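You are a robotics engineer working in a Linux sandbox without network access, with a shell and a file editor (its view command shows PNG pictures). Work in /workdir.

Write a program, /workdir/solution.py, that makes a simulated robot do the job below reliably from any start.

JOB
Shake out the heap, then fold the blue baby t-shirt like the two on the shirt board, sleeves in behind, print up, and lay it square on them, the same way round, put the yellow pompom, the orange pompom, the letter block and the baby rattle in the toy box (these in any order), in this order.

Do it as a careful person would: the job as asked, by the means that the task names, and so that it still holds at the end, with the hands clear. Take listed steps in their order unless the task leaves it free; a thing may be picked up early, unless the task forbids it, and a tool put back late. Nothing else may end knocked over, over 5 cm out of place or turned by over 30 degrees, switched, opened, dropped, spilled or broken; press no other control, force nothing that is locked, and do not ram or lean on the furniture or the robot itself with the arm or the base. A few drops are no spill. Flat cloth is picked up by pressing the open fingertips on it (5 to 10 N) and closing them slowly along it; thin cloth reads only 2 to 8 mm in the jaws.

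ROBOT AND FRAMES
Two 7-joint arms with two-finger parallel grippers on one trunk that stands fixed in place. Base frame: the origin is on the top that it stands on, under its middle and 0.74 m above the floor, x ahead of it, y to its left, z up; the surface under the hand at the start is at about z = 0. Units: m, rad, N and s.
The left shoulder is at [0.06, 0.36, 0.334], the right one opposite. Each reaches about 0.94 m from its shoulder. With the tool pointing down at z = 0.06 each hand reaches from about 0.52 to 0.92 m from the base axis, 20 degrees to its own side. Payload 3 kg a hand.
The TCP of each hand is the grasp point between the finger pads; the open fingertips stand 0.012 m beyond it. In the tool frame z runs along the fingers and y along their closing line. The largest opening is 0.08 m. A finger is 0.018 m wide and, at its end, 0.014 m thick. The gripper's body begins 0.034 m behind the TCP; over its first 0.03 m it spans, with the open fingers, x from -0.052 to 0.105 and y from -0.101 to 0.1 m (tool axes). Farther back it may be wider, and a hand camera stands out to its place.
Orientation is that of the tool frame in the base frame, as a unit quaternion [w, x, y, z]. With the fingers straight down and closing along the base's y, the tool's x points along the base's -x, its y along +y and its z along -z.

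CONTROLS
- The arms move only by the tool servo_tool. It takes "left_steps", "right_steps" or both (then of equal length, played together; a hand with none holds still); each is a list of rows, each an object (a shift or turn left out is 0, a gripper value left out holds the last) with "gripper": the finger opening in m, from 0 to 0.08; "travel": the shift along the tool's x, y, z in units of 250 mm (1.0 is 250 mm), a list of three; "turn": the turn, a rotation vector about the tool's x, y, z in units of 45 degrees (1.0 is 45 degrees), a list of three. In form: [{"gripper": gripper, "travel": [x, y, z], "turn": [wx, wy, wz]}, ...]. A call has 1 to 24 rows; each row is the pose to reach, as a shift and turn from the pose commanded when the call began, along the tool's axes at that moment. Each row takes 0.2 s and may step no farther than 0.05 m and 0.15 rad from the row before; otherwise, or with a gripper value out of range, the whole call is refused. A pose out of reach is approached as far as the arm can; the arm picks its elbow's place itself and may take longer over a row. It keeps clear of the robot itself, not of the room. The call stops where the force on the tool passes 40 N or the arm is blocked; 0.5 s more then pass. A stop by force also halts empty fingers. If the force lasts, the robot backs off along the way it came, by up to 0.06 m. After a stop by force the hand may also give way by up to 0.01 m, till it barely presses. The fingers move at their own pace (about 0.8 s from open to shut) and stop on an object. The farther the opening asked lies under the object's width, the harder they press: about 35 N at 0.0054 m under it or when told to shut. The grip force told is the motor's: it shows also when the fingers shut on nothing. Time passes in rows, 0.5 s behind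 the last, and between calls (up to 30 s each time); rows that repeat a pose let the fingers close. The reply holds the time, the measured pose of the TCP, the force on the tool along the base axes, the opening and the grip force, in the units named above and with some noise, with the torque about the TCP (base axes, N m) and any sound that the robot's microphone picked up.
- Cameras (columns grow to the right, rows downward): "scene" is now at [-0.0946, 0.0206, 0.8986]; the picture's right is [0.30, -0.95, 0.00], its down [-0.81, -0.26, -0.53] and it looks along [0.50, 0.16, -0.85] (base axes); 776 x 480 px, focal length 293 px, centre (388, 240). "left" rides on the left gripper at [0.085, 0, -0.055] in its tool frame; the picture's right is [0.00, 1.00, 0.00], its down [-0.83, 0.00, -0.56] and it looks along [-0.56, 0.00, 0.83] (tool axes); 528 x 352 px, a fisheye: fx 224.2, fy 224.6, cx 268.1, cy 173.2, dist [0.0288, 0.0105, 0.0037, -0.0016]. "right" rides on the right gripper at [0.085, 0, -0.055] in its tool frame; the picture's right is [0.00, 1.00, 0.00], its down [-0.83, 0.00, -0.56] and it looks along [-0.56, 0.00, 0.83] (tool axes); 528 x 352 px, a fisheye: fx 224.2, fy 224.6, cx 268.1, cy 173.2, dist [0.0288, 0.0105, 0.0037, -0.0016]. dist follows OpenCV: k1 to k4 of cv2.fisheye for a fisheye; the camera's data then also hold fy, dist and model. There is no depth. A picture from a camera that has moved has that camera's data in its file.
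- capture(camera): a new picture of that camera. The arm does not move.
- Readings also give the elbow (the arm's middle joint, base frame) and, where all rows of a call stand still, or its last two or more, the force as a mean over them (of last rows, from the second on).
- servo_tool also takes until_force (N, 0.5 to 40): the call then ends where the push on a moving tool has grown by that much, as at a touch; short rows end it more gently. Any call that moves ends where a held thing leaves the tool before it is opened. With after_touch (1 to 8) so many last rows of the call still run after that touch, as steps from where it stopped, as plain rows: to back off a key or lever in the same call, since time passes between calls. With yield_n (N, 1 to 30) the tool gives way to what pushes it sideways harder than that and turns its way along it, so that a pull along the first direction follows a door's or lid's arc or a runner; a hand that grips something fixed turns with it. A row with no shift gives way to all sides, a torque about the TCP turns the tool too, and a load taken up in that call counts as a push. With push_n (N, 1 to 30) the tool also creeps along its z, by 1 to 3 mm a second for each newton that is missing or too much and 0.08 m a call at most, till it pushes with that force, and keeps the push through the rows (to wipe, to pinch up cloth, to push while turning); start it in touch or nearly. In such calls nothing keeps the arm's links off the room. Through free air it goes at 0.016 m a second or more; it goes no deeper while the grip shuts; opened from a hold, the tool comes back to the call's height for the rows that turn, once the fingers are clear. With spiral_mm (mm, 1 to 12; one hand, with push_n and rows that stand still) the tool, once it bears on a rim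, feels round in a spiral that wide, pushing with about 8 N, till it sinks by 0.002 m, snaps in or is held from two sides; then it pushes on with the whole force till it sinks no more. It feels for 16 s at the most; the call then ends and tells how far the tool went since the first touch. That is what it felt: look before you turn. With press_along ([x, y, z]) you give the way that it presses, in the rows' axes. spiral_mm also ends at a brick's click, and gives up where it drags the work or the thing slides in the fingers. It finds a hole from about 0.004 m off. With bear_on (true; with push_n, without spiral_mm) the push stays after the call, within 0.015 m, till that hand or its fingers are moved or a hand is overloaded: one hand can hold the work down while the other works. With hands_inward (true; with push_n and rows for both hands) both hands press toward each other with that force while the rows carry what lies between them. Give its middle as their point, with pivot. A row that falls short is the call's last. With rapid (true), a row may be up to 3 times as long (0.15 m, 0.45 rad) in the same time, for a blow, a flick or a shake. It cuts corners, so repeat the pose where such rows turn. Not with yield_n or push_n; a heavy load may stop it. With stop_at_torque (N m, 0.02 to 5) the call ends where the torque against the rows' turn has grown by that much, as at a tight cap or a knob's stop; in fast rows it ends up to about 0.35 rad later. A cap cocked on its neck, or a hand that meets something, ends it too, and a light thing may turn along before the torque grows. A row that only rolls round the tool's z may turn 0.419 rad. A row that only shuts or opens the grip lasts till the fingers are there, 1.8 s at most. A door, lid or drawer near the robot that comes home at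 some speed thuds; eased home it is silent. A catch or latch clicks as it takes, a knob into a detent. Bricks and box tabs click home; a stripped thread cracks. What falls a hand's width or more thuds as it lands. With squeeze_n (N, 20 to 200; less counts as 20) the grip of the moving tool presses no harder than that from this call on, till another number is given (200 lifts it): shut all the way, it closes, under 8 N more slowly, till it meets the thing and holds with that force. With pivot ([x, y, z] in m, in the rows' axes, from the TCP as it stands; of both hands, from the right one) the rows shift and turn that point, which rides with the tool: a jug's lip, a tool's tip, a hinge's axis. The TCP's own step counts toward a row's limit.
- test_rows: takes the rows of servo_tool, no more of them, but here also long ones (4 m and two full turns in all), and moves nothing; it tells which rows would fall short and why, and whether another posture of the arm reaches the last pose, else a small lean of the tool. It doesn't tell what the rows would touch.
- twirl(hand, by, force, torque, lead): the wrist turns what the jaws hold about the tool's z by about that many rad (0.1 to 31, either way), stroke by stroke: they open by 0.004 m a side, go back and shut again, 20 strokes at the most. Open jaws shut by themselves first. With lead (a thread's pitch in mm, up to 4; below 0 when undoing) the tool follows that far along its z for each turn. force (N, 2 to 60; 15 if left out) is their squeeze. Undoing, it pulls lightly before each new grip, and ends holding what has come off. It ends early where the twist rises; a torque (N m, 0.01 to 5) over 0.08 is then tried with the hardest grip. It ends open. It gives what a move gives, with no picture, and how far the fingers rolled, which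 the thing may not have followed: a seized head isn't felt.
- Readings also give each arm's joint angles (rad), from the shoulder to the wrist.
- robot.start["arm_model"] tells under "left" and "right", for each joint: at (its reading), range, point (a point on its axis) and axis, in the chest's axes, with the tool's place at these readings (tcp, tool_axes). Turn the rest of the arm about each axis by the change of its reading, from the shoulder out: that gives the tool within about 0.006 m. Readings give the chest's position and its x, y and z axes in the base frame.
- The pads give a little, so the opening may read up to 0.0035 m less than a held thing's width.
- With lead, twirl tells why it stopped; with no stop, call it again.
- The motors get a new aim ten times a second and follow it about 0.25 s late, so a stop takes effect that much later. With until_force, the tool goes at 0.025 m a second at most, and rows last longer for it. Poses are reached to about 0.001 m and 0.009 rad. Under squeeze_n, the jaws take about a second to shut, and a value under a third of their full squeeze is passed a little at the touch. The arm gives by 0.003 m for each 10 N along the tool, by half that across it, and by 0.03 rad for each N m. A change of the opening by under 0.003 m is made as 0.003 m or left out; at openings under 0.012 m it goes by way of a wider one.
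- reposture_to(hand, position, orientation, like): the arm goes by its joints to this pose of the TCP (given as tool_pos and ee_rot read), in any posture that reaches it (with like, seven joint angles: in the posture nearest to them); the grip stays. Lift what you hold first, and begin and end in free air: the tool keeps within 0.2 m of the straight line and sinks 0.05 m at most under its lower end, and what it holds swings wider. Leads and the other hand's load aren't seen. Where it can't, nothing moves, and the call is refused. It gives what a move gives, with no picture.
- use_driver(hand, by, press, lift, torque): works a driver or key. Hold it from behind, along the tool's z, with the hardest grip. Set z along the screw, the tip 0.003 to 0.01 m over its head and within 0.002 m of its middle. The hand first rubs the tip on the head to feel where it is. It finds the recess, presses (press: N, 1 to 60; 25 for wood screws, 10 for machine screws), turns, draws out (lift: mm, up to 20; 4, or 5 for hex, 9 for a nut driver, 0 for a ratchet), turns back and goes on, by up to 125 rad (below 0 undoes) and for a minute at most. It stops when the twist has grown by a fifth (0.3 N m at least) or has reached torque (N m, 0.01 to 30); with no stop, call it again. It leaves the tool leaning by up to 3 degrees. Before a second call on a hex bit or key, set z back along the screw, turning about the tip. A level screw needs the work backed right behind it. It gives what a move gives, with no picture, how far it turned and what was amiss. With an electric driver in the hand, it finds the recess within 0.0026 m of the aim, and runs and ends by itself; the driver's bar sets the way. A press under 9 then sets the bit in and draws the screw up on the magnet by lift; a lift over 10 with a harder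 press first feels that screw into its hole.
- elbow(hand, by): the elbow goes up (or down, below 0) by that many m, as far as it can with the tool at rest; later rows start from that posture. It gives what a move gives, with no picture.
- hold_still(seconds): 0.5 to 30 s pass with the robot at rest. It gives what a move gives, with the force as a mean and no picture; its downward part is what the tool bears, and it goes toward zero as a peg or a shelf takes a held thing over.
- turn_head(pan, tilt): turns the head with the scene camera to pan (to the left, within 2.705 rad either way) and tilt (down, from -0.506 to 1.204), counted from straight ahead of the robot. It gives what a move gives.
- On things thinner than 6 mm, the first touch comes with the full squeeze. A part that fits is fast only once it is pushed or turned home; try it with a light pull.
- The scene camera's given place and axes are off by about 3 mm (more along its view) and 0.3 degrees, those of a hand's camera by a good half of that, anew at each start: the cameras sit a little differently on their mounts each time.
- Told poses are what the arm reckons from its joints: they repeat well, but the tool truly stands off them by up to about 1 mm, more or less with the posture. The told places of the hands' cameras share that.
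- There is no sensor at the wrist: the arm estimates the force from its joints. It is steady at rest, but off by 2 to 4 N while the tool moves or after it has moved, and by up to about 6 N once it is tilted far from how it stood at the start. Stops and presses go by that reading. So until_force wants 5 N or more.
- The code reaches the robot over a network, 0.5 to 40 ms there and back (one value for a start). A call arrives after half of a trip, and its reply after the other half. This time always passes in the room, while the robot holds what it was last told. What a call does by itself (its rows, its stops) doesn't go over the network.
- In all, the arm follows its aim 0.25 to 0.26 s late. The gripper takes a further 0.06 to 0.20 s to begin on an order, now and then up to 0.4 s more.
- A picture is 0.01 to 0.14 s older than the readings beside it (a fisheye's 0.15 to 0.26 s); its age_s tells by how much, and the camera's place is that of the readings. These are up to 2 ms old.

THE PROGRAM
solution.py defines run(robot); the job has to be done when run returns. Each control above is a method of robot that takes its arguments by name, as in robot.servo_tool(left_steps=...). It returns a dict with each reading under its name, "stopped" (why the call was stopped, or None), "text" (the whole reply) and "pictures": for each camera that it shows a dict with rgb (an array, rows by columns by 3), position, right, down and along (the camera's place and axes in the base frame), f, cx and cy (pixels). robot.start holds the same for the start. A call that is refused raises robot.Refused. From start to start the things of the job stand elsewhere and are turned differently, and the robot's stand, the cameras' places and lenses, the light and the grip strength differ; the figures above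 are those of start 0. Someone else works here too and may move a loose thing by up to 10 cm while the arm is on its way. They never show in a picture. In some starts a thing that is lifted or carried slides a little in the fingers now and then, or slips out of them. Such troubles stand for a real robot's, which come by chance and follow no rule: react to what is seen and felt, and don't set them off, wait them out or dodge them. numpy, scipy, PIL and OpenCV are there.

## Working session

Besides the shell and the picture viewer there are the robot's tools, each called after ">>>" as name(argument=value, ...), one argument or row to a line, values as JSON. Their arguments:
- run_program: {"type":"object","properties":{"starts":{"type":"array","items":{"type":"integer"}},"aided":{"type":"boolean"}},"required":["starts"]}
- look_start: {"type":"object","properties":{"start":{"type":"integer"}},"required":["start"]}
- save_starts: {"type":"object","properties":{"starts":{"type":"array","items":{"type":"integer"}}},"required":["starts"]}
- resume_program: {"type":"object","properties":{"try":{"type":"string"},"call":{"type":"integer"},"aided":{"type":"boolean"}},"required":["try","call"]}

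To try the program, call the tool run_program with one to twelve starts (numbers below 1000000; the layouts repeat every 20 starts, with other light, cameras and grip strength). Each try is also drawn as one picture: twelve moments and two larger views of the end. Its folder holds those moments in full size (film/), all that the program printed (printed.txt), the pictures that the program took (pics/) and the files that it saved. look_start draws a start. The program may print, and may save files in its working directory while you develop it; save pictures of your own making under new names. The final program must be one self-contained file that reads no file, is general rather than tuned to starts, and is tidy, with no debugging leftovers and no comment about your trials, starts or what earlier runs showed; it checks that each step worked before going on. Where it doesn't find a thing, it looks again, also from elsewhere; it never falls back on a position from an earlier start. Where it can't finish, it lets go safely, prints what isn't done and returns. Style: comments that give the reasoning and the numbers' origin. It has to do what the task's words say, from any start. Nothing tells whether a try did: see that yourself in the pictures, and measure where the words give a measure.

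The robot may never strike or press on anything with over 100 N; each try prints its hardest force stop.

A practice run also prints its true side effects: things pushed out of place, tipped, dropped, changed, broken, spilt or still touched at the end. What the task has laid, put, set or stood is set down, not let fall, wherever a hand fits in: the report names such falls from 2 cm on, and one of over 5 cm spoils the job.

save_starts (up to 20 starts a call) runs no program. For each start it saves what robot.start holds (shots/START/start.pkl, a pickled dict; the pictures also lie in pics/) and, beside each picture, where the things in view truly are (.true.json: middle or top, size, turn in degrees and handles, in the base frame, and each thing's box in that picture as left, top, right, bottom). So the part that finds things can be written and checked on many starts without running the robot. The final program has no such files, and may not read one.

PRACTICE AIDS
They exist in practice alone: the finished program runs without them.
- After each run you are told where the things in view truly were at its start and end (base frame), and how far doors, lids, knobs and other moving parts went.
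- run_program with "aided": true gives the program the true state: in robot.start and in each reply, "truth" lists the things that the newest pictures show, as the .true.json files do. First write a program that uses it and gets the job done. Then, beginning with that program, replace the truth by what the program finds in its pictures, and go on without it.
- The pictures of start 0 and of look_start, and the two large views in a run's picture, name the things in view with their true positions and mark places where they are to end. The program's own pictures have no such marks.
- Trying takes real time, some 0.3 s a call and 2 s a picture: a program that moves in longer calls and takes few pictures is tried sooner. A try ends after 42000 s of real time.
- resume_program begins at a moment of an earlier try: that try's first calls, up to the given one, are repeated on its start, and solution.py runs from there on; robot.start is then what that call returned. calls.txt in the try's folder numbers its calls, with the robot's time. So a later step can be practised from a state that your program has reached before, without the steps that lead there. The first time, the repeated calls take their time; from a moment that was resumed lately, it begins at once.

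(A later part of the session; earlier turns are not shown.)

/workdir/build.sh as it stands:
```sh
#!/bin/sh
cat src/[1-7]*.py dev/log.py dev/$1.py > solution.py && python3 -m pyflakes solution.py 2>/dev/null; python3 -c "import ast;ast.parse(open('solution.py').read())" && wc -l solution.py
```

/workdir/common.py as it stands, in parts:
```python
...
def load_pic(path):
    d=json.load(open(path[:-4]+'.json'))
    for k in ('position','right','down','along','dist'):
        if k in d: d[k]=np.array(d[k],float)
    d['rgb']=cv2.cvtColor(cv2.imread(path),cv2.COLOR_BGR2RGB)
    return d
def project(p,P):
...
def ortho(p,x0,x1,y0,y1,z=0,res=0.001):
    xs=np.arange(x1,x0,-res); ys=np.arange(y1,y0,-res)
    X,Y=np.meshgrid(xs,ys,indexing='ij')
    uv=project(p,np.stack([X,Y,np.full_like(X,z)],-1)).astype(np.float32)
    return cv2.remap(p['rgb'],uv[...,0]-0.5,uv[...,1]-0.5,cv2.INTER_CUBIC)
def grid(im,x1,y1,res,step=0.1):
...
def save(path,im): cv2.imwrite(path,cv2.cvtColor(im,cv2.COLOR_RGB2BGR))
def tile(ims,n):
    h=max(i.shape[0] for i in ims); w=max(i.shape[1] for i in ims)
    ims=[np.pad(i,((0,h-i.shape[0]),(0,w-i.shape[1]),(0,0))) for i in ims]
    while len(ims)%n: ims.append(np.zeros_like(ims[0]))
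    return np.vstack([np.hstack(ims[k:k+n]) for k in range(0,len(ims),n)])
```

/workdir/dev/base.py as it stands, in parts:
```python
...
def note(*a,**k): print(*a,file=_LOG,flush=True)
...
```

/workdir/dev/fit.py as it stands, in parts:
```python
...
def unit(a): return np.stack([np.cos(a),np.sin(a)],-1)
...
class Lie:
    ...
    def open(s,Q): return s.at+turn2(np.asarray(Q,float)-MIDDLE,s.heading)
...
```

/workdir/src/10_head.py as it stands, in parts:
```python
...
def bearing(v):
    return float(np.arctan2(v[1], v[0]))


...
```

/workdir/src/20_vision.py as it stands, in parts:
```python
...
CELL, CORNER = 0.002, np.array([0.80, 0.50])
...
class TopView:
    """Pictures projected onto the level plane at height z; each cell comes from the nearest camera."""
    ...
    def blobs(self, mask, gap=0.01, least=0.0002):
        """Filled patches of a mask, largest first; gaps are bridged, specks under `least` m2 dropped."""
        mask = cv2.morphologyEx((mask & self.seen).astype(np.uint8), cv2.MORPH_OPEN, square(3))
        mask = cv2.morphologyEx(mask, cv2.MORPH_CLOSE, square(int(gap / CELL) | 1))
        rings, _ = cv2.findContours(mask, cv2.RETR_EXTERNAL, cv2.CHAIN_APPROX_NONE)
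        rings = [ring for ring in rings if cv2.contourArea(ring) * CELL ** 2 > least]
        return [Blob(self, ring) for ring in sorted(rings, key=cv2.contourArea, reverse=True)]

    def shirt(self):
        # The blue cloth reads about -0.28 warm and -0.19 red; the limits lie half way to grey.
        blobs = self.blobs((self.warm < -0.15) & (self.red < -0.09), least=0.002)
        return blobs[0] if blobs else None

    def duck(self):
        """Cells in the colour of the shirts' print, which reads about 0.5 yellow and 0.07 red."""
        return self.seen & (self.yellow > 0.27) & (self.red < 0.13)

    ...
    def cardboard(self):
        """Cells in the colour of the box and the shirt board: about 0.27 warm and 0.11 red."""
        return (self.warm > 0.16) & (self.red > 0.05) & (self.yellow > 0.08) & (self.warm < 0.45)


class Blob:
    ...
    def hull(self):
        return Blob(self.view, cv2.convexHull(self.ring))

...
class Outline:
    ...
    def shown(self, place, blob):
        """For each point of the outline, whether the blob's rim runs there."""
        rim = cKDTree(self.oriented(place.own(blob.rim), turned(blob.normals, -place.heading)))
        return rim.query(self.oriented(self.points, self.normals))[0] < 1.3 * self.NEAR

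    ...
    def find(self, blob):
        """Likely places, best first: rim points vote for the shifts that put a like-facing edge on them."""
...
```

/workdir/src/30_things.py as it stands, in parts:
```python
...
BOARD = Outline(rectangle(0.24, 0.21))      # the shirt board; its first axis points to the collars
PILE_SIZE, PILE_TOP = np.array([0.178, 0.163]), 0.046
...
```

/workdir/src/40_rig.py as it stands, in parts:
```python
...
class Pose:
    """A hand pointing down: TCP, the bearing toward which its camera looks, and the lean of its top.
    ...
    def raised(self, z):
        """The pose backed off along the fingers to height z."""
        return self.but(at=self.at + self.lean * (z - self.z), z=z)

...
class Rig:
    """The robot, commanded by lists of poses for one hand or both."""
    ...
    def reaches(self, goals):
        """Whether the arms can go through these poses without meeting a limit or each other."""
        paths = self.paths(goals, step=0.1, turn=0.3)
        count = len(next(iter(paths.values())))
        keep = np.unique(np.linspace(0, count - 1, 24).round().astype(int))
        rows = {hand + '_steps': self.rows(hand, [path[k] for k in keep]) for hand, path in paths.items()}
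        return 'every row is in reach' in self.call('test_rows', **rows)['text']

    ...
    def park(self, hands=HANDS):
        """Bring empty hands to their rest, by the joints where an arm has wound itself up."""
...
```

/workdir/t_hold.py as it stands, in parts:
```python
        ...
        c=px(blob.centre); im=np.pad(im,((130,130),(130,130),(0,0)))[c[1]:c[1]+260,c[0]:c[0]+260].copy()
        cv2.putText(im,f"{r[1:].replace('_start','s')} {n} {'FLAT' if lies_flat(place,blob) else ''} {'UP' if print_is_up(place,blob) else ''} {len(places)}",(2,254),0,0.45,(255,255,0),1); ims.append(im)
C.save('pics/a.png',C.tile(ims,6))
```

View /workdir/pics/a.png

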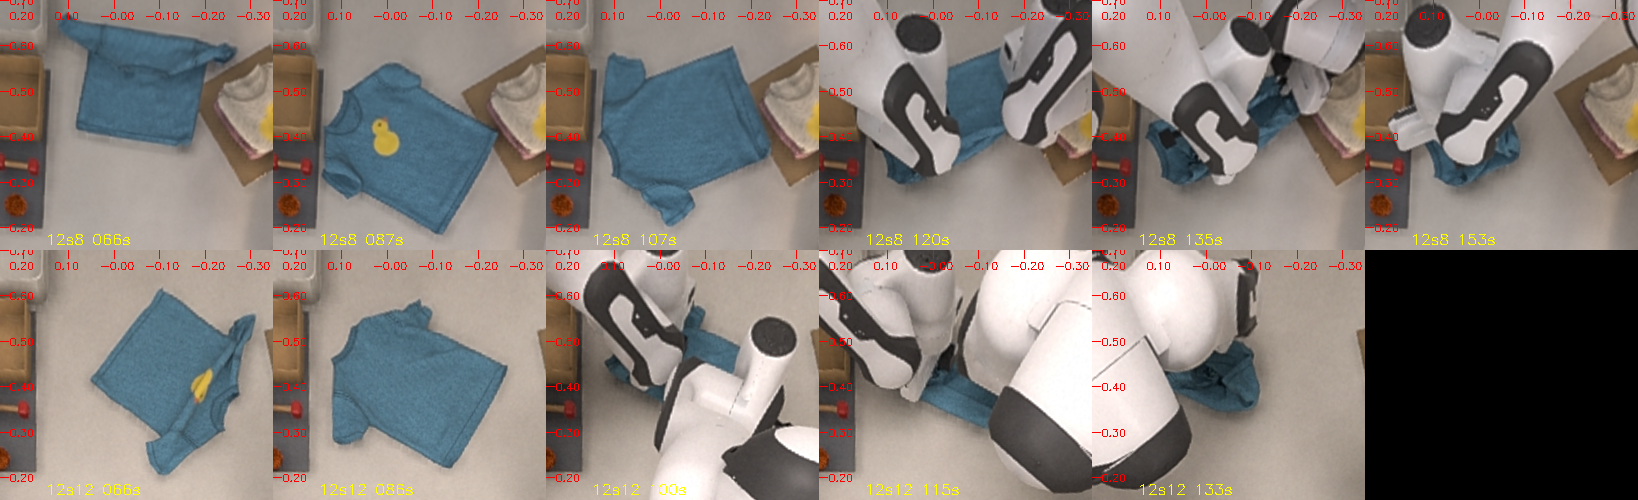

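```bash
cd /workdir; cat > sh2.py <<'E'
# merged top views: sh2.py out run:n+n,n ...   (centred on the shirt)
import glob,sys,os
for f in sorted(glob.glob('src/[1-2]*.py')): exec(open(f).read())
import common as C
ims=[]; Z=float(os.environ.get('Z',0.006)); R=int(os.environ.get('R',120)); K=float(os.environ.get('K',1.6))
for a in sys.argv[2:]:
    r,ns=a.split(':')
    for n in ns.split(','):
        ps=[C.load_pic(glob.glob(f'runs/{r}/pics/{int(k):03d}_*.png')[0]) for k in n.split('+')]
        v=TopView(ps,Z); b=v.shirt(); c=b.centre if b else ps[0]['position'][:2]
        x0,x1,y0,y1=c[0]-R*CELL,c[0]+R*CELL,c[1]-R*CELL,c[1]+R*CELL; res=CELL/K
        o=[C.ortho(p,x0,x1,y0,y1,Z,res) for p in ps]; im=o[0]
        if len(o)>1:
            X,Y=np.meshgrid(np.arange(x1,x0,-res),np.arange(y1,y0,-res),indexing='ij'); d=[]
            for p in ps:
                uv=C.project(p,np.dstack([X,Y,np.full_like(X,Z)])); d.append(np.hypot(X-p['position'][0],Y-p['position'][1])+10*((uv[...,1]>0.62*p['rgb'].shape[0])|(uv[...,1]<0)))
            im=np.where((d[0]<d[1])[...,None],o[0],o[1])
        im=C.grid(im,x1,y1,res); cv2.putText(im,f"{r[1:].replace('_start','s')} {n}",(45,im.shape[0]-6),0,0.5,(255,255,0),1); ims.append(im)
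C.save(sys.argv[1],C.tile(ims,int(os.environ.get('N',4))))
E
python3 sh2.py pics/a.png 012_start8:109+110,124+125,139+140,158 012_start12:88+89,104+105,119+120,138; ls runs/012_start0/pics | grep png | tr '\n' ' ' | cut -c300-900
```

```text
 143_right.png 145_left.png 146_right.png 153_scene.png 157_left.png 158_right.png 160_left.png 161_right.png 168_scene.png 177_right.png 178_left.png 181_right.png 189_left.png 194_right.png 195_left.png 198_right.png 206_left.png 212_right.png 213_left.png 216_right.png 223_left.png 229_right.png 230_left.png 231_left.png 234_right.png 242_left.png 247_right.png 248_left.png 
```

View /workdir/pics/a.png

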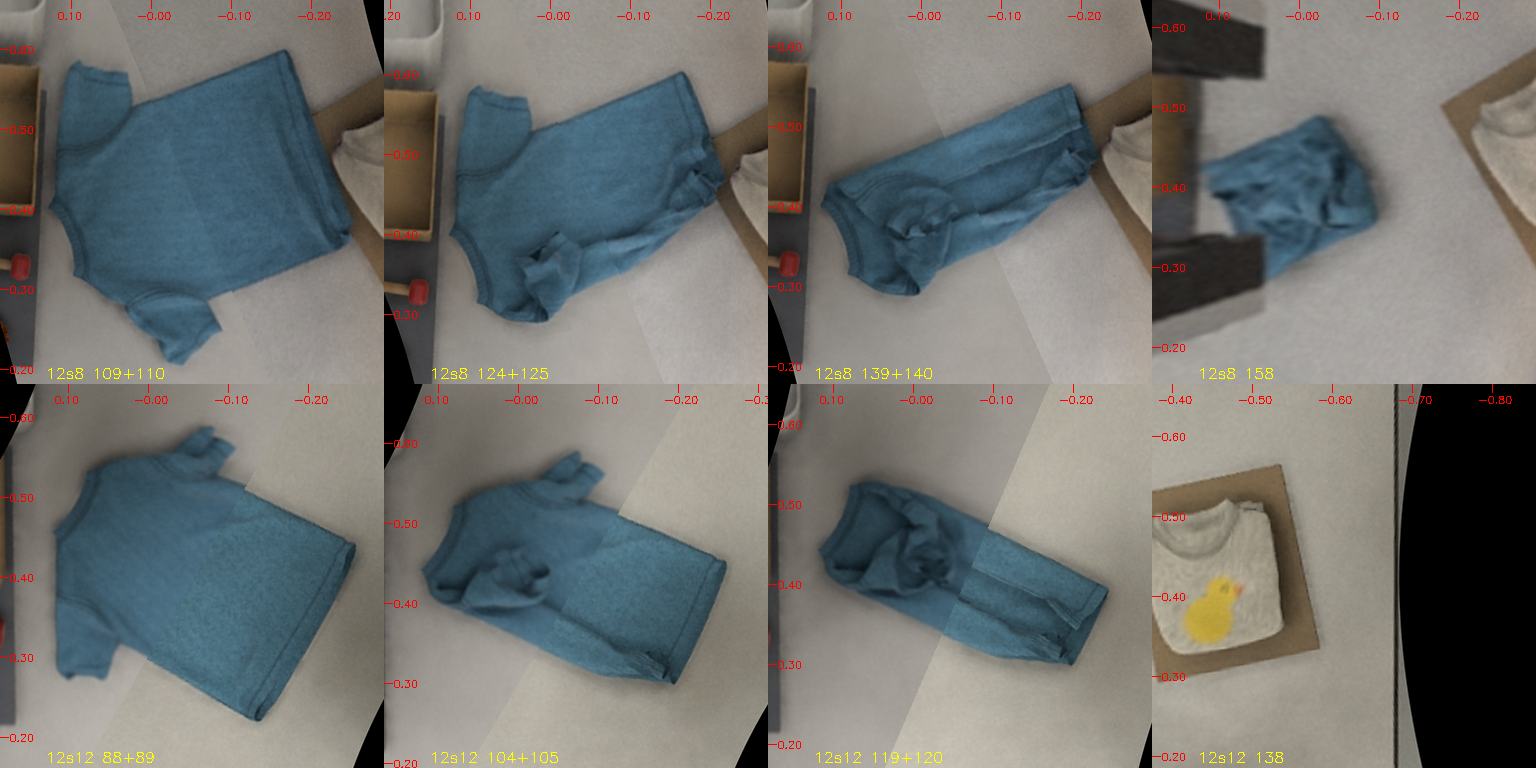

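```bash
cd /workdir; python3 - <<'E'
from common import *
import glob
fs=['012_start8/pics/146_right','012_start8/pics/158_right','012_start8/pics/160_right','012_start8/pics/168_right','012_start12/pics/126_left','012_start12/pics/138_right','012_start12/pics/141_right','012_start12/pics/149_right','012_start0/pics/157_left']
save('pics/a.png',tile([load_pic('runs/'+f+'.png')['rgb'] for f in fs],3))
E
sed -n '/STAGE across/,/STAGE toys/p' runs/012_start8/log.txt | cut -c1-220 | grep -v truth; ls runs/012_start8/film
```

```text
STAGE across
   #119 [2209s t=194.9] 13 l:[0.38,0.36,0.301] Fz2 w40.3 e0.60 r:[0.42,-0.52,0.299] Fz-0 w40.0 e0.66  
   #121 [2215s t=197.9] 11 r:[0.494,-0.204,0.14] Fz1 w40.0 e0.64  
   #122 pic right
   #123 [2221s t=199.1] 3 r:[0.501,-0.204,0.04] Fz0 w40.0 e0.59  
   #124 [2238s t=200.6] 4 until_force r:[0.501,-0.204,0.025] Fz1 w40.0 e0.58 stopped in row 3 (right hand): the force on the tool changed by as much as was asked; the commanded pose now l 
   #125 [2262s t=202.6] 7 push_n r:[0.493,-0.186,0.022] Fz4 w2.7 e0.58  
   #126 [2270s t=203.3] 1 r:[0.493,-0.186,0.022] Fz5 w2.7 e0.58  
   #127 [2306s t=206.8] 15 r:[0.388,0.064,0.034] Fz1 w2.6 e0.56  
   #128 pic scene
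   #129 [2318s t=208.0] 1 r:[0.388,0.063,0.034] Fz0 w29.6 e0.56  
   #130 [2328s t=209.1] 3 r:[0.389,0.063,0.125] Fz-0 w29.6 e0.61  
   #131 [2330s t=209.9] 1 l:[0.38,0.361,0.3] Fz-0 w40.3 e0.60  
STAGE pile
   #132 [2335s t=213.2] 14 r:[0.444,-0.384,0.381] Fz1 w29.6 e0.65  
   #133 pic right
   #134 [2338s t=214.4] 3 r:[0.364,-0.383,0.38] Fz-0 w29.6 e0.61  
   #135 pic right
   #136 [2342s t=216.3] 6 r:[0.525,-0.384,0.38] Fz1 w29.6 e0.66  
   #137 pic right
FAILED Traceback (most recent call last):
  File "solution.py", line 1402, in run
    pile=S.find_pile_again()
  File "solution.py", line 1108, in find_pile_again
    raise Setback('the pile of folded shirts was not found')
<run_path>.Setback: the pile of folded shirts was not found

   #138 [2345s t=217.4] 1 l:[0.38,0.36,0.3] Fz0 w40.3 e0.60 r:[0.525,-0.384,0.38] Fz1 w39.6 e0.66  
   #140 [2350s t=220.0] 10 l:[0.38,0.359,0.3] Fz0 w40.3 e0.60 r:[0.419,-0.52,0.3] Fz-0 w39.6 e0.65  
STAGE toys
00_0s.png
01_20s.png
02_37s.png
03_57s.png
04_80s.png
05_96s.png
06_118s.png
07_152s.png
08_183s.png
09_220s.png
10_266s.png
11_313s.png
```

View /workdir/pics/a.png

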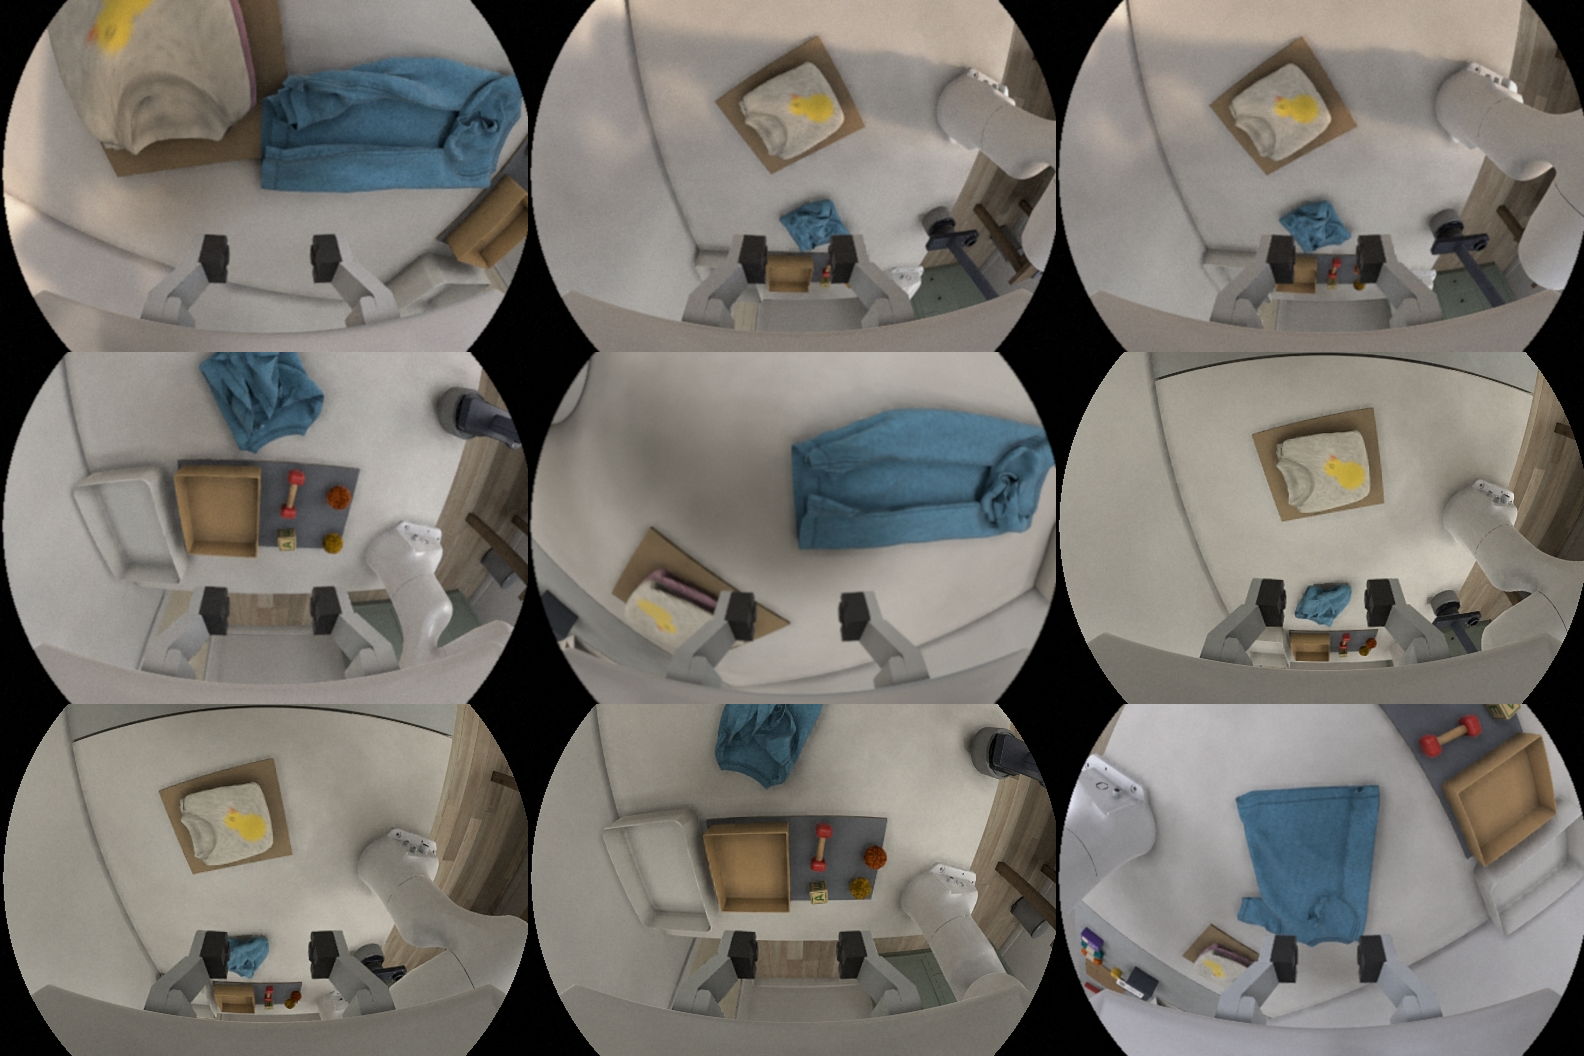

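View /workdir/runs/012_start12/film.png

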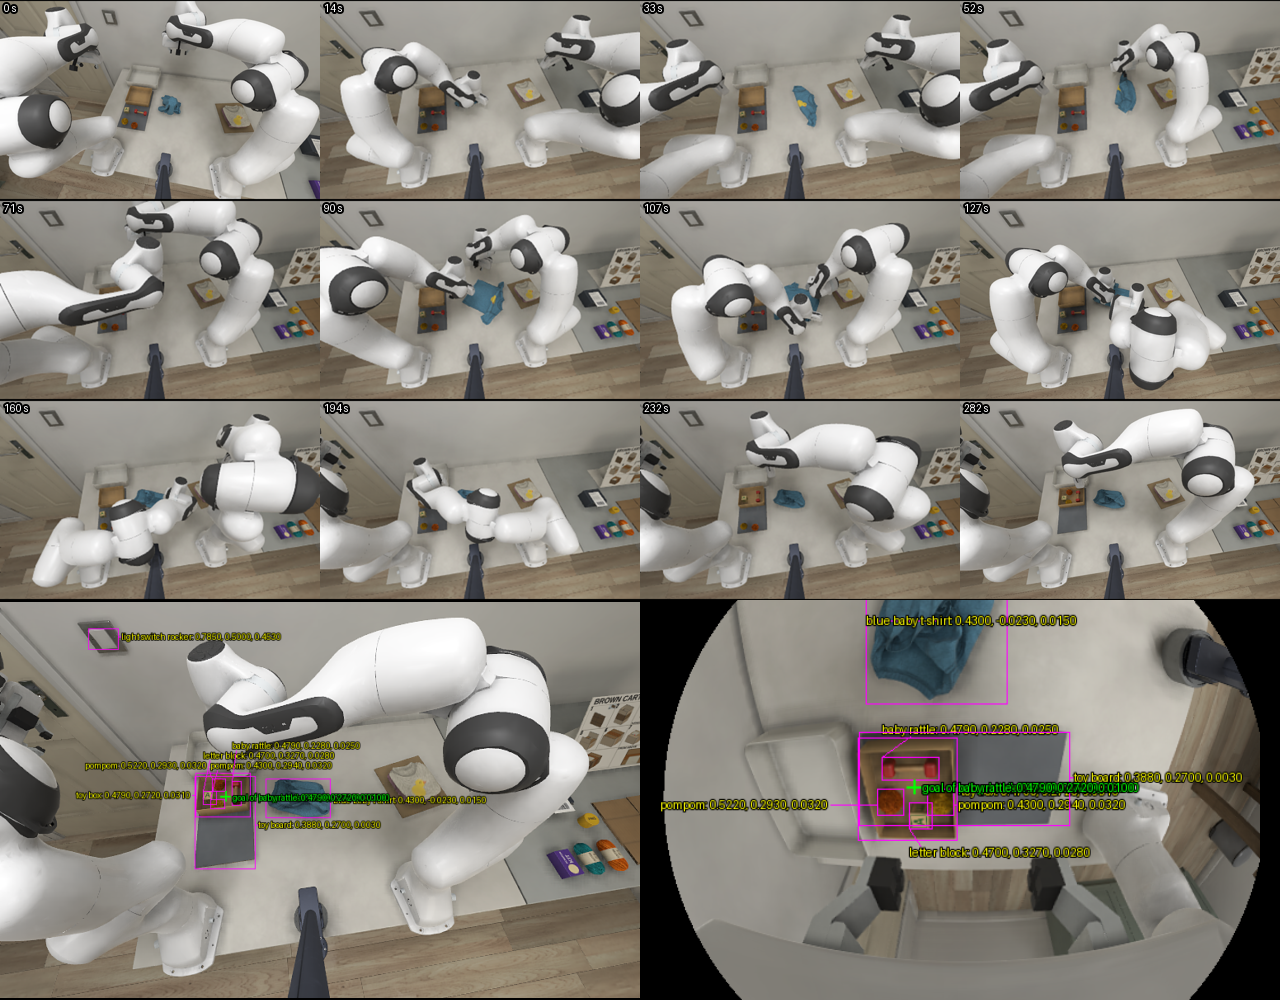

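```bash
cd /workdir; for s in 0 3 9 13; do echo $s: $(ls runs/012_start$s/pics | grep png | sed 's/_scene.png/s/;s/_left.png/l/;s/_right.png/r/' | tr '\n' ' ' | cut -c1-330); done
```

```text
0: 000l 000r 000s 004s 007s 009l 013l 028s 031r 042s 045l 066s 070l 071r 088s 092l 093r 114s 118l 119r 140s 142l 143r 145l 146r 153s 157l 158r 160l 161r 168s 177r 178l 181r 189l 194r 195l 198r 206l 212r 213l 216r 223l 229r 230l 231l 234r 242l 247r 248l
3: 000l 000r 000s 005s 008s 010l 014l 029s 032r 043s 046l 066s 084l 085r 105s 110l 111r 126s 136r 145s 148l 164s 166l 169l 183s 186r 195s 198l 213s 222l 223r 230s 232l 233r 242r 243l 246r 253l 259r 260l 263r 270l 276r 277l 278s 279l 282r 289l 295r 296l 297l 300r 307l 313r 314l
9: 000l 000r 000s 005s 008s 010l 013l 029s 032r 043s 046l 067s 071l 072r 079s 083l 084r 091s 095l 096r 102s 106l 107r 113s 117l 118r 124s 126l 127r 129l 130r 136r 137l 140r 148l 154r 155l 158r 166l 172r 173l 174l 177r 185l 190r 191l 192l 196r 203l 209r 210l 211s
13: 000l 000r 000s 004s 007s 009l 013l 028s 031r 042s 045l 066s 070l 071r 093s 096l 097r 104s 107l 108r 115s 118l 119r 126s 129l 130r 137s 139l 140r 150r 151l 155r 162l 168r 169l 172r 180l 186r 187l 190r 198l 203r 204l 205l 208r 216l 222r
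```

```bash
cd /workdir; R=135 K=0.95 N=6 python3 sh2.py pics/a.png 012_start0:66,88,114,140,142+143,157+158 012_start3:66,105,126,164,213 012_start9:67,71,72 012_start13:66,93,96,97
```

```text
(no output)
```

View /workdir/pics/a.png

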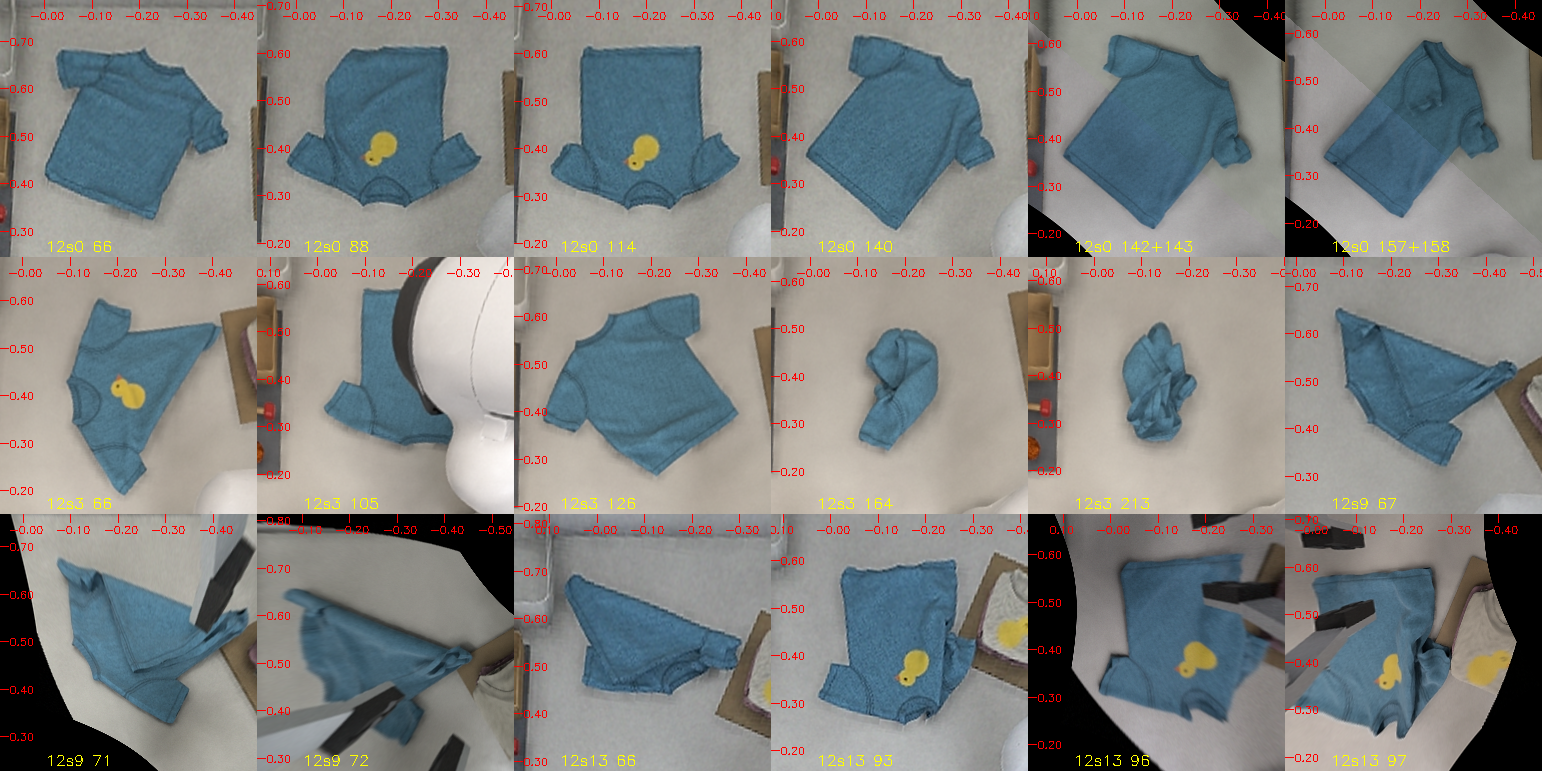

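```bash
cd /workdir; f(){ awk -v a=$2 -v b=$3 '{ if (match($0,/#[0-9]+/)) n=substr($0,RSTART+1,RLENGTH-1)+0; if (n>=a && n<=b && $0 !~ /truth/) print substr($0,1,'${4:-170}') }' runs/$1/log.txt; }; f 012_start3 78 86 330; echo; f 012_start3 104 109 330; f 012_start3 126 129; echo;  f 012_start0 38 46; f 012_start0 132 144; echo; f 012_start12 160 184 260
```

```text
   #78 [1403s t=116.1] 18 l:[0.322,-0.087,0.029] Fz-2 w2.4 e0.57 r:[0.322,-0.301,0.032] Fz0 w2.5 e0.63  
   #79 [1416s t=117.3] 1 l:[0.322,-0.087,0.029] Fz-2 w30.4 e0.57 r:[0.322,-0.3,0.03] Fz1 w29.5 e0.63  
   #80 [1429s t=118.5] 3 l:[0.322,-0.087,0.06] Fz-0 w30.4 e0.59 r:[0.322,-0.301,0.054] Fz-0 w29.5 e0.64  SHORT
SETBACK the left hand did not get where it was sent: None
   #81 [1433s t=119.4] 1 l:[0.322,-0.087,0.059] Fz-1 w40.4 e0.59 r:[0.322,-0.301,0.054] Fz-0 w39.6 e0.64  
   #83 [1442s t=124.0] 13 l:[0.379,0.359,0.302] Fz-1 w40.4 e0.62 r:[0.42,-0.52,0.301] Fz2 w39.6 e0.58  
   #85 [1445s t=124.9] 2 l:[0.38,0.36,0.299] Fz-0 w40.4 e0.62 r:[0.42,-0.52,0.3] Fz2 w39.6 e0.58  
   #86 pic scene
open_out: area 0.038 shown 0.41 flat False up False holds [1] cost 0.146 at [ 0.425 -0.226] 186.0

   #104 pic scene
open_out: area 0.0886 shown 0.65 flat False up False holds [1] cost 0.124 at [ 0.452 -0.181] 39.0
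   #105 test: left hand would fall short: row 6, 7, 8, 9, 10, 11, 12 (row 6: the arm is stretched; short by 0.037 m and 0.105 rad; another posture of the arm reaches the last pose) right hand would fall short: row 7, 9 (row 7: the arm would mee
   #106 test: left hand would fall short: row 7, 8, 9, 10, 11, 12, 13, 14 (row 7: the arm is stretched; short by 0.037 m and 0.105 rad; another posture of the arm reaches the last pose) right hand would fall short: row 9, 10 (row 9: the arm wou
   #107 test: left hand would fall short: row 6, 7, 8, 9, 10, 11, 12, 13 (row 6: the arm is stretched; short by 0.037 m and 0.105 rad; another posture of the arm reaches the last pose) right hand would fall short: row 9 (row 9: the arm can't ta
   #108 test: left hand would fall short: row 7, 8, 9, 10, 11, 12, 13, 24 (row 7: the arm is stretched; short by 0.037 m and 0.105 rad; another posture of the arm reaches the last pose) right hand would fall short: row 9, 10 (row 9: the arm wou
   #109 test: left hand would fall short: row 6, 7, 8, 9, 10, 11, 12, 13 (row 6: the arm is stretched; short by 0.037 m and 0.105 rad; another posture of the arm reaches the last pose) right hand would fall short: row 7, 9 (row 7: the arm would
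   #126 [2048s t=191.6] 4 until_force l:[0.303,-0.186,0.015] Fz0 w40.2 e0.50 stopped in row 4 (left hand): the force on the tool changed by as much as was asked; the comm
   #127 [2075s t=193.5] 7 push_n l:[0.322,-0.184,0.015] Fz7 w2.5 e0.50  
   #128 [2084s t=194.2] 1 l:[0.322,-0.184,0.015] Fz7 w2.5 e0.50  
   #129 [2115s t=196.7] 11 l:[0.315,-0.071,0.278] Fz-1 w2.5 e0.65 r:[0.625,-0.055,0.3] Fz-0 w2.7 e0.60  SHORT
SETBACK the left hand did not get where it was sent: None

   #38 pic left
   #39 [703s t=54.8] 3 l:[0.313,-0.187,0.041] Fz1 w40.3 e0.54  
   #40 [738s t=56.7] 4 until_force l:[0.312,-0.187,0.016] Fz3 w40.3 e0.53 stopped in row 4 (left hand): the force on the tool changed by as much as was asked; the command
   #41 [777s t=58.6] 7 push_n l:[0.331,-0.188,0.016] Fz6 w4.2 e0.52  
   #42 [789s t=59.3] 1 l:[0.331,-0.188,0.016] Fz6 w4.2 e0.52  
   #43 [838s t=62.0] 11 l:[0.321,-0.026,0.358] Fz0 w3.0 e0.66 r:[0.62,-0.026,0.36] Fz-1 w1.9 e0.61  
   #44 [891s t=65.4] 8 until_force l:[0.25,-0.025,0.36] Fz-0 w3.0 e0.66  
stretch to [ 0.54  -0.176] 340.0 cost 0.011
   #46 [1029s t=74.8] 23 l:[0.394,0.069,0.335] Fz1 w2.7 e0.66 r:[0.271,-0.269,0.333] Fz-0 w1.9 e0.57  
   #132 pic right
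side 1 edges [0.079 0.075 0.072 0.069 0.068] length [0.001 0.333]
   #133 [2142s t=220.0] 7 l:[0.198,-0.145,0.14] Fz1 w39.5 e0.62 r:[0.346,-0.362,0.14] Fz0 w39.9 e0.63  
   #134 pic left
   #135 pic right
   #136 [2147s t=221.8] 3 l:[0.22,-0.167,0.041] Fz-2 w39.5 e0.56 r:[0.356,-0.351,0.041] Fz1 w39.9 e0.59  
   #137 [2164s t=223.7] 4 until_force l:[0.225,-0.171,0.017] Fz2 w39.9 e0.54 r:[0.356,-0.35,0.016] Fz1 w39.9 e0.57 stopped in row 4 (left hand): the force on the tool cha
   #138 [2188s t=225.7] 7 push_n l:[0.237,-0.157,0.017] Fz8 w3.0 e0.54 r:[0.368,-0.336,0.015] Fz5 w2.3 e0.56  
   #139 [2198s t=226.3] 1 l:[0.237,-0.157,0.017] Fz8 w3.0 e0.54 r:[0.368,-0.336,0.015] Fz5 w2.3 e0.56  
   #140 [2231s t=229.3] 12 l:[0.29,-0.095,0.025] Fz0 w3.0 e0.56 r:[0.489,-0.192,0.025] Fz1 w2.3 e0.53  
   #141 pic scene
   #142 [2279s t=234.8] 1 l:[0.29,-0.094,0.024] Fz0 w30.0 e0.56 r:[0.488,-0.192,0.025] Fz1 w30.4 e0.53  
   #143 [2289s t=236.0] 3 l:[0.27,-0.077,0.114] Fz-1 w30.0 e0.62 r:[0.488,-0.191,0.114] Fz-0 w30.4 e0.58  
   #144 [2291s t=237.5] 6 l:[0.3,-0.072,0.248] Fz0 w30.0 e0.65 r:[0.533,-0.249,0.271] Fz-0 w30.4 e0.61  SHORT
FAILED ^^^
  File "solution.py", line 1060, in fold_sides
    place, blob = self.look_closely(place)
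                  ~~~~~~~~~~~~~~~~~^^^^^^^
  File "solution.py", line 842, in look_closely
    self.rig.move(self.plan.carried(self.plan.pinch(ends, place.heading + np.pi / 2)[1], ends, 0.27)[1], rest=1)
    ~~~~~~~~~~~~~^^^^^^^^^^^^^^^^^^^^^^^^^^^^^^^^^^^^^^^^^^^^^^^^^^^^^^^^^^^^^^^^^^^^^^^^^^^^^^^^^^^^^^^^^^^^^^^
  File "solution.py", line 518, in move
    raise Setback(f'the {hand} hand did not get where it was sent: {stopped}')
<run_path>.Setback: the left hand did not get where it was sent: None


   #160 pic right
   #161 pic left
   #162 pic left
   #163 test: right hand would fall short: row 3, 4, 5 (row 3: the arm would meet the other arm; short by 0.075 m and 0.105 rad; another posture of the arm reaches the last pose)
   #164 test: right hand would fall short: row 3, 4, 5 (row 3: the arm would meet the other arm; short by 0.087 m and 0.244 rad; another posture of the arm reaches the last pose)
   #165 test: right hand would fall short: row 3, 4, 5, 6 (row 3: the arm would meet the other arm; short by 0.02 m and 0.052 rad; another posture of the arm reaches the last pose)
   #166 test: right hand would fall short: row 3, 4, 5, 6 (row 3: the arm would meet the other arm; short by 0.029 m and 0.0 rad; no clear posture reaches the last pose from here; it does with the tool turned by [0.0, 0.262, 0.0] rad about the 
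   #167 test: right hand would fall short: row 4, 5, 6 (row 4: the arm would meet the other arm; short by 0.075 m and 0.035 rad; no clear posture reaches the last pose from here; it does with the tool turned by [-0.192, 0.192, 0.035] rad about 
   #168 test: right hand would fall short: row 3, 4, 5, 6 (row 3: the arm would meet the other arm; short by 0.01 m and 0.035 rad; another posture of the arm reaches the last pose)
   #169 test: right hand would fall short: row 3, 4, 5, 6 (row 3: the arm would meet the other arm; short by 0.029 m and 0.035 rad; another posture of the arm reaches the last pose)
   #170 test: right hand would fall short: row 3, 4, 5, 6 (row 3: the arm would meet the other arm; short by 0.029 m and 0.035 rad; no clear posture reaches the last pose from here; it does with the tool turned by [-0.105, 0.244, 0.0] rad about
   #171 test: right hand would fall short: row 3, 4, 5, 6 (row 3: the arm would meet the other arm; short by 0.029 m and 0.07 rad; another posture of the arm reaches the last pose)
   #172 test: right hand would fall short: row 6, 7, 8, 9 (row 6: the arm would meet the other arm; short by 0.044 m and 0.279 rad; another posture of the arm reaches the last pose)
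   #173 test: right hand would fall short: row 3, 4, 5 (row 3: the arm would meet the other arm; short by 0.048 m and 0.14 rad; another posture of the arm reaches the last pose)
   #174 test: right hand would fall short: row 3, 4, 5, 6 (row 3: the arm would meet the other arm; short by 0.03 m and 0.035 rad; no clear posture reaches the last pose from here; it does with the tool turned by [0.105, 0.244, -0.035] rad abou
   #175 test: right hand would fall short: row 3, 4, 5, 6 (row 3: the arm would meet the other arm; short by 0.029 m and 0.07 rad; another posture of the arm reaches the last pose)
   #176 test: right hand would fall short: row 6, 7, 8, 9, 10 (row 6: the arm would meet the other arm; short by 0.02 m and 0.14 rad; another posture of the arm reaches the last pose)
   #177 test: right hand would fall short: row 3, 4, 5, 6 (row 3: the arm would meet the other arm; short by 0.029 m and 0.105 rad; another posture of the arm reaches the last pose)
   #178 test: right hand would fall short: row 5, 6, 7 (row 5: the arm would meet the other arm; short by 0.04 m and 0.157 rad; another posture of the arm reaches the last pose)
   #179 test: right hand would fall short: row 4, 5, 6 (row 4: the arm would meet the other arm; short by 0.08 m and 0.209 rad; another posture of the arm reaches the last pose)
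   #180 test: right hand would fall short: row 3, 4, 5, 6 (row 3: the arm would meet the other arm; short by 0.04 m and 0.017 rad; no clear posture reaches the last pose from here; it does with the tool turned by [0.0, 0.262, -0.035] rad about 
   #181 test: right hand would fall short: row 5, 6, 7, 8, 9 (row 5: the arm would meet the other arm; short by 0.015 m and 0.087 rad; another posture of the arm reaches the last pose)
   #182 test: right hand would fall short: row 7, 8, 9 (row 7: the arm would meet the other arm; short by 0.043 m and 0.279 rad; another posture of the arm reaches the last pose)
SETBACK a toy or its place in the box is out of reach
   #183 [1984s t=226.5] 1 r:[0.386,0.118,0.341] Fz0 w65.0 e0.63  
   #184 [1987s t=228.2] 6 r:[0.386,0.116,0.14] Fz2 w65.0 e0.57  
```

```bash
cd /workdir; cat t_arm.py; cat > t_p.py <<'E'
import glob,sys
for f in sorted(glob.glob('src/[1-3]*.py')): exec(open(f).read())
import common as C
for f in ['012_start8/pics/158_right','012_start12/pics/138_right','012_start12/pics/141_right']:
    p=C.load_pic('runs/'+f+'.png'); v=TopView([p],0.005); top=TopView([p],PILE_TOP)
    for b in v.blobs(v.cardboard(),gap=0.03,least=0.002):
        h=b.hull(); pl=BOARD.find(h)[0]
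        print(f,b.centre.round(3),round(b.area,4),round(h.area/0.0504,2),BOARD.shown(pl,h).mean().round(2),top.duck().sum())
    C.save(f'pics/b{f[9:11].strip("/")}.png',np.hstack([np.clip(v.rgb,0,255).astype(np.uint8)[:,320:],np.dstack([v.cardboard()[:,320:]*255]*3).astype(np.uint8)]))
E
python3 t_p.py
```

```text
import os,glob,sys,json,re; 
for f in ['src/10_head.py','src/40_rig.py']: exec(open(f).read())
D=[json.loads(l) for f in sorted(glob.glob('runs/011_*/data.jsonl')) for l in open(f)]
P=lambda j:Pose(j[:2],j[2],j[3],lean=j[4:])
def skeleton(hand,pose):
    axes=pose.axes(); up=-axes[:,2]; tcp=np.r_[pose.at,pose.z]; sh=np.r_[SHOULDER[hand],0.334]
    top=tcp+0.207*up; rad=top-sh; rad=rad-(rad@up)*up; rad/=length(rad)
    w=top-0.088*rad; d=length(w-sh); u=(w-sh)/d
    a=(0.3266**2-0.3928**2+d*d)/(2*d); h=np.sqrt(max(0.3266**2-a*a,0)); n=np.array([0,0,1])-u[2]*u; n/=length(n)
    return dict(sh=sh,e=sh+a*u+h*n,w=w,top=top,tcp=tcp,axes=axes,up=up,d=d)
def seg(a,b,n): return a+np.linspace(0,1,n)[:,None]*(b-a)
def parts(k):
    A=k['axes']
    return dict(upper=seg(k['sh'],k['e'],8),fore=seg(k['e'],k['w'],12),wrist=np.vstack([seg(k['w'],k['top'],3),seg(k['top']+0.04*k['up'],k['top']-0.08*k['up'],4)]),
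        body=k['tcp']+seg(np.array([0,-0.08,-0.065]),np.array([0,0.08,-0.065]),5)@A.T,cam=(k['tcp']+A@[0.085,0,-0.065])[None],
        base=seg(k['sh']*(1,1,0),k['sh'],6))
if __name__=='__main__':
    R=[d for d in D if d['kind']=='real']
    err=np.array([skeleton(h,P(d['got'][h]))['e']-d['elbow'][h] for d in R for h in HANDS]); print('elbow err',np.percentile(length(err),[25,50,75,90,100]).round(3))
    X=[];Y=[];names=None
    for d in D:
        if d['kind']!='pair' or re.search('stretched|its end|body',d['text']): continue
        L,Rr=(parts(skeleton(h,P(d['G'][h]))) for h in HANDS)
        f={}
        for a in L:
            for b in Rr:
                key=tuple(sorted((a,b))); f[key]=min(f.get(key,9),length(L[a][:,None]-Rr[b]).min())
        names=list(f); X.append([f[k] for k in names]); Y.append('short' in d['text'])
    X=np.array(X);Y=np.array(Y); print(len(Y),Y.sum())
    for i,k in enumerate(names):
        if X[:,i].min()<0.2: print(k,'min among ok',np.percentile(X[~Y,i],[0,0.3,1,5]).round(3),'fail',np.percentile(X[Y,i],[5,50,95]).round(3))
    np.savez('/tmp/pair.npz',X=X,Y=Y,names=np.array(names))
    for h in HANDS:
        for why in ('stretched','its end'):
            ds=[(skeleton(h,P(d['G'][h]))['d'],bool(re.search(h+'[^\n]*'+why,d['text'])) ,'short' in d['text']) for d in D if h in d['G'] and 'joint 7' not in d['text']]
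            ds=np.array(ds); f=ds[ds[:,1]>0,0]; ok=ds[ds[:,2]==0,0]
            if len(f): print(h,why,'fail',np.percentile(f,[0,2,10,50,90,98,100]).round(3),'ok',np.percentile(ok,[0,1,99,100]).round(3))
012_start8/pics/158_right [ 0.375 -0.318] 0.0072 0.21 0.22 638
012_start8/pics/158_right [ 0.501 -0.394] 0.0054 0.23 0.36 638
012_start12/pics/138_right [ 0.477 -0.491] 0.0112 0.6 0.48 627
012_start12/pics/138_right [ 0.376 -0.452] 0.0035 0.09 0.16 627
012_start12/pics/141_right [ 0.461 -0.499] 0.0112 0.66 0.48 627
012_start12/pics/141_right [ 0.357 -0.437] 0.0056 0.23 0.26 627
```

```bash
cd /workdir; python3 t_arm.py 2>&1 | tail -22; python3 - <<'E'
import pickle
s=pickle.load(open('shots/0/start.pkl','rb'))
for j in s['arm_model']['right']['joints'] if 'joints' in s['arm_model']['right'] else [s['arm_model']['right']]: print(j)
E
```

```text
elbow err [0.042 0.115 0.243 0.356 0.472]
3409 368
('fore', 'upper') min among ok [0.141 0.199 0.245 0.305] fail [0.191 0.325 0.417]
('upper', 'wrist') min among ok [0.09  0.154 0.18  0.248] fail [0.157 0.286 0.396]
('body', 'upper') min among ok [0.094 0.14  0.175 0.247] fail [0.183 0.334 0.442]
('cam', 'upper') min among ok [0.066 0.128 0.196 0.295] fail [0.143 0.333 0.506]
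('fore', 'fore') min among ok [0.139 0.171 0.193 0.238] fail [0.114 0.203 0.272]
('fore', 'wrist') min among ok [0.049 0.083 0.105 0.152] fail [0.039 0.121 0.211]
('body', 'fore') min among ok [0.109 0.13  0.145 0.177] fail [0.134 0.189 0.248]
('cam', 'fore') min among ok [0.154 0.195 0.225 0.263] fail [0.176 0.257 0.326]
('base', 'fore') min among ok [0.161 0.237 0.263 0.336] fail [0.21  0.397 0.566]
('wrist', 'wrist') min among ok [0.109 0.13  0.146 0.18 ] fail [0.112 0.158 0.245]
('body', 'wrist') min among ok [0.131 0.147 0.167 0.196] fail [0.172 0.201 0.257]
('base', 'wrist') min among ok [0.144 0.184 0.207 0.287] fail [0.177 0.372 0.577]
('body', 'body') min among ok [0.177 0.181 0.184 0.195] fail [0.185 0.212 0.256]
('base', 'body') min among ok [0.108 0.138 0.164 0.222] fail [0.163 0.344 0.539]
('base', 'cam') min among ok [0.093 0.132 0.169 0.26 ] fail [0.107 0.316 0.598]
left stretched fail [0.713 0.726 0.738 0.797 0.954 1.013 1.109] ok [0.13  0.202 0.712 0.723]
left its end fail [0.103 0.104 0.113 0.164 0.705 0.742 0.761] ok [0.13  0.202 0.712 0.723]
right stretched fail [0.724 0.725 0.727 0.741 0.784 0.831 0.85 ] ok [0.157 0.18  0.681 0.719]
right its end fail [0.02  0.055 0.1   0.145 0.177 0.249 0.665] ok [0.157 0.18  0.681 0.719]
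{'at': [0.50353, 0.03142, 0.07889, 1.99613, -0.00262, 1.11387, 0.58364], 'range': [[-2.86234, 2.86234], [-1.72788, 1.72788], [-2.86234, 2.86234], [0.10472, 3.03687], [-2.86234, 2.86234], [-0.57596, 3.12414], [-3.64774, 2.07694]], 'point': [[0.06, -0.36, 0.0], [0.06, -0.36, 0.0], [0.0687, -0.3552, 0.3159], [0.1375, -0.3099, 0.3133], [0.4556, -0.1001, 0.218], [0.4556, -0.1001, 0.218], [0.5291, -0.0516, 0.1111]], 'axis': [[0.0, 0.0, 1.0], [-0.4826, 0.8759, 0.0], [0.0275, 0.0151, 0.9995], [-0.55, 0.8352, 0.0025], [0.749, 0.4946, -0.4409], [-0.551, 0.8345, 0.0001], [0.0003, 0.0003, -1.0]], 'slides': [False, False, False, False, False, False, False], 'tcp': [0.5291, -0.0515, 0.0111], 'tool_axes': [[-1.0, 0.0, -0.0003], [0.0, 1.0, 0.0003], [0.0003, 0.0003, -1.0]]}
```

```bash
cd /workdir; cat > dev/e9.py <<'E'
def run(robot):
    g=Rig(robot); g.park()
    for mid,cr in (((0.42,-0.1),0),((0.35,-0.2),60),((0.48,0.08),60),((0.48,-0.2),-70),((0.37,0.08),-70),((0.3,-0.05),-45),((0.52,-0.25),-45),((0.42,-0.1),30)):
        u=unit(np.radians(cr+90)); mid=np.array(mid)
        for dist in (0.09,0.1,0.11,0.12,0.13):
            row=''
            for a,b in ((0.1,0.1),(0.2,0.2),(0.3,0.3),(0.35,0.35),(0.15,0.35),(0.35,0.15)):
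                P={'left':Pose(mid+u*dist/2,0.02,bearing(-u),0.04,a*u),'right':Pose(mid-u*dist/2,0.02,bearing(u),0.04,-b*u)}
                ok=g.reaches({h:[p.raised(0.14),p] for h,p in P.items()})
                row+=' '+('Y' if ok else '.')
            note(mid,cr,dist,row)
E
./build.sh e9
```

```text
1396 solution.py
```

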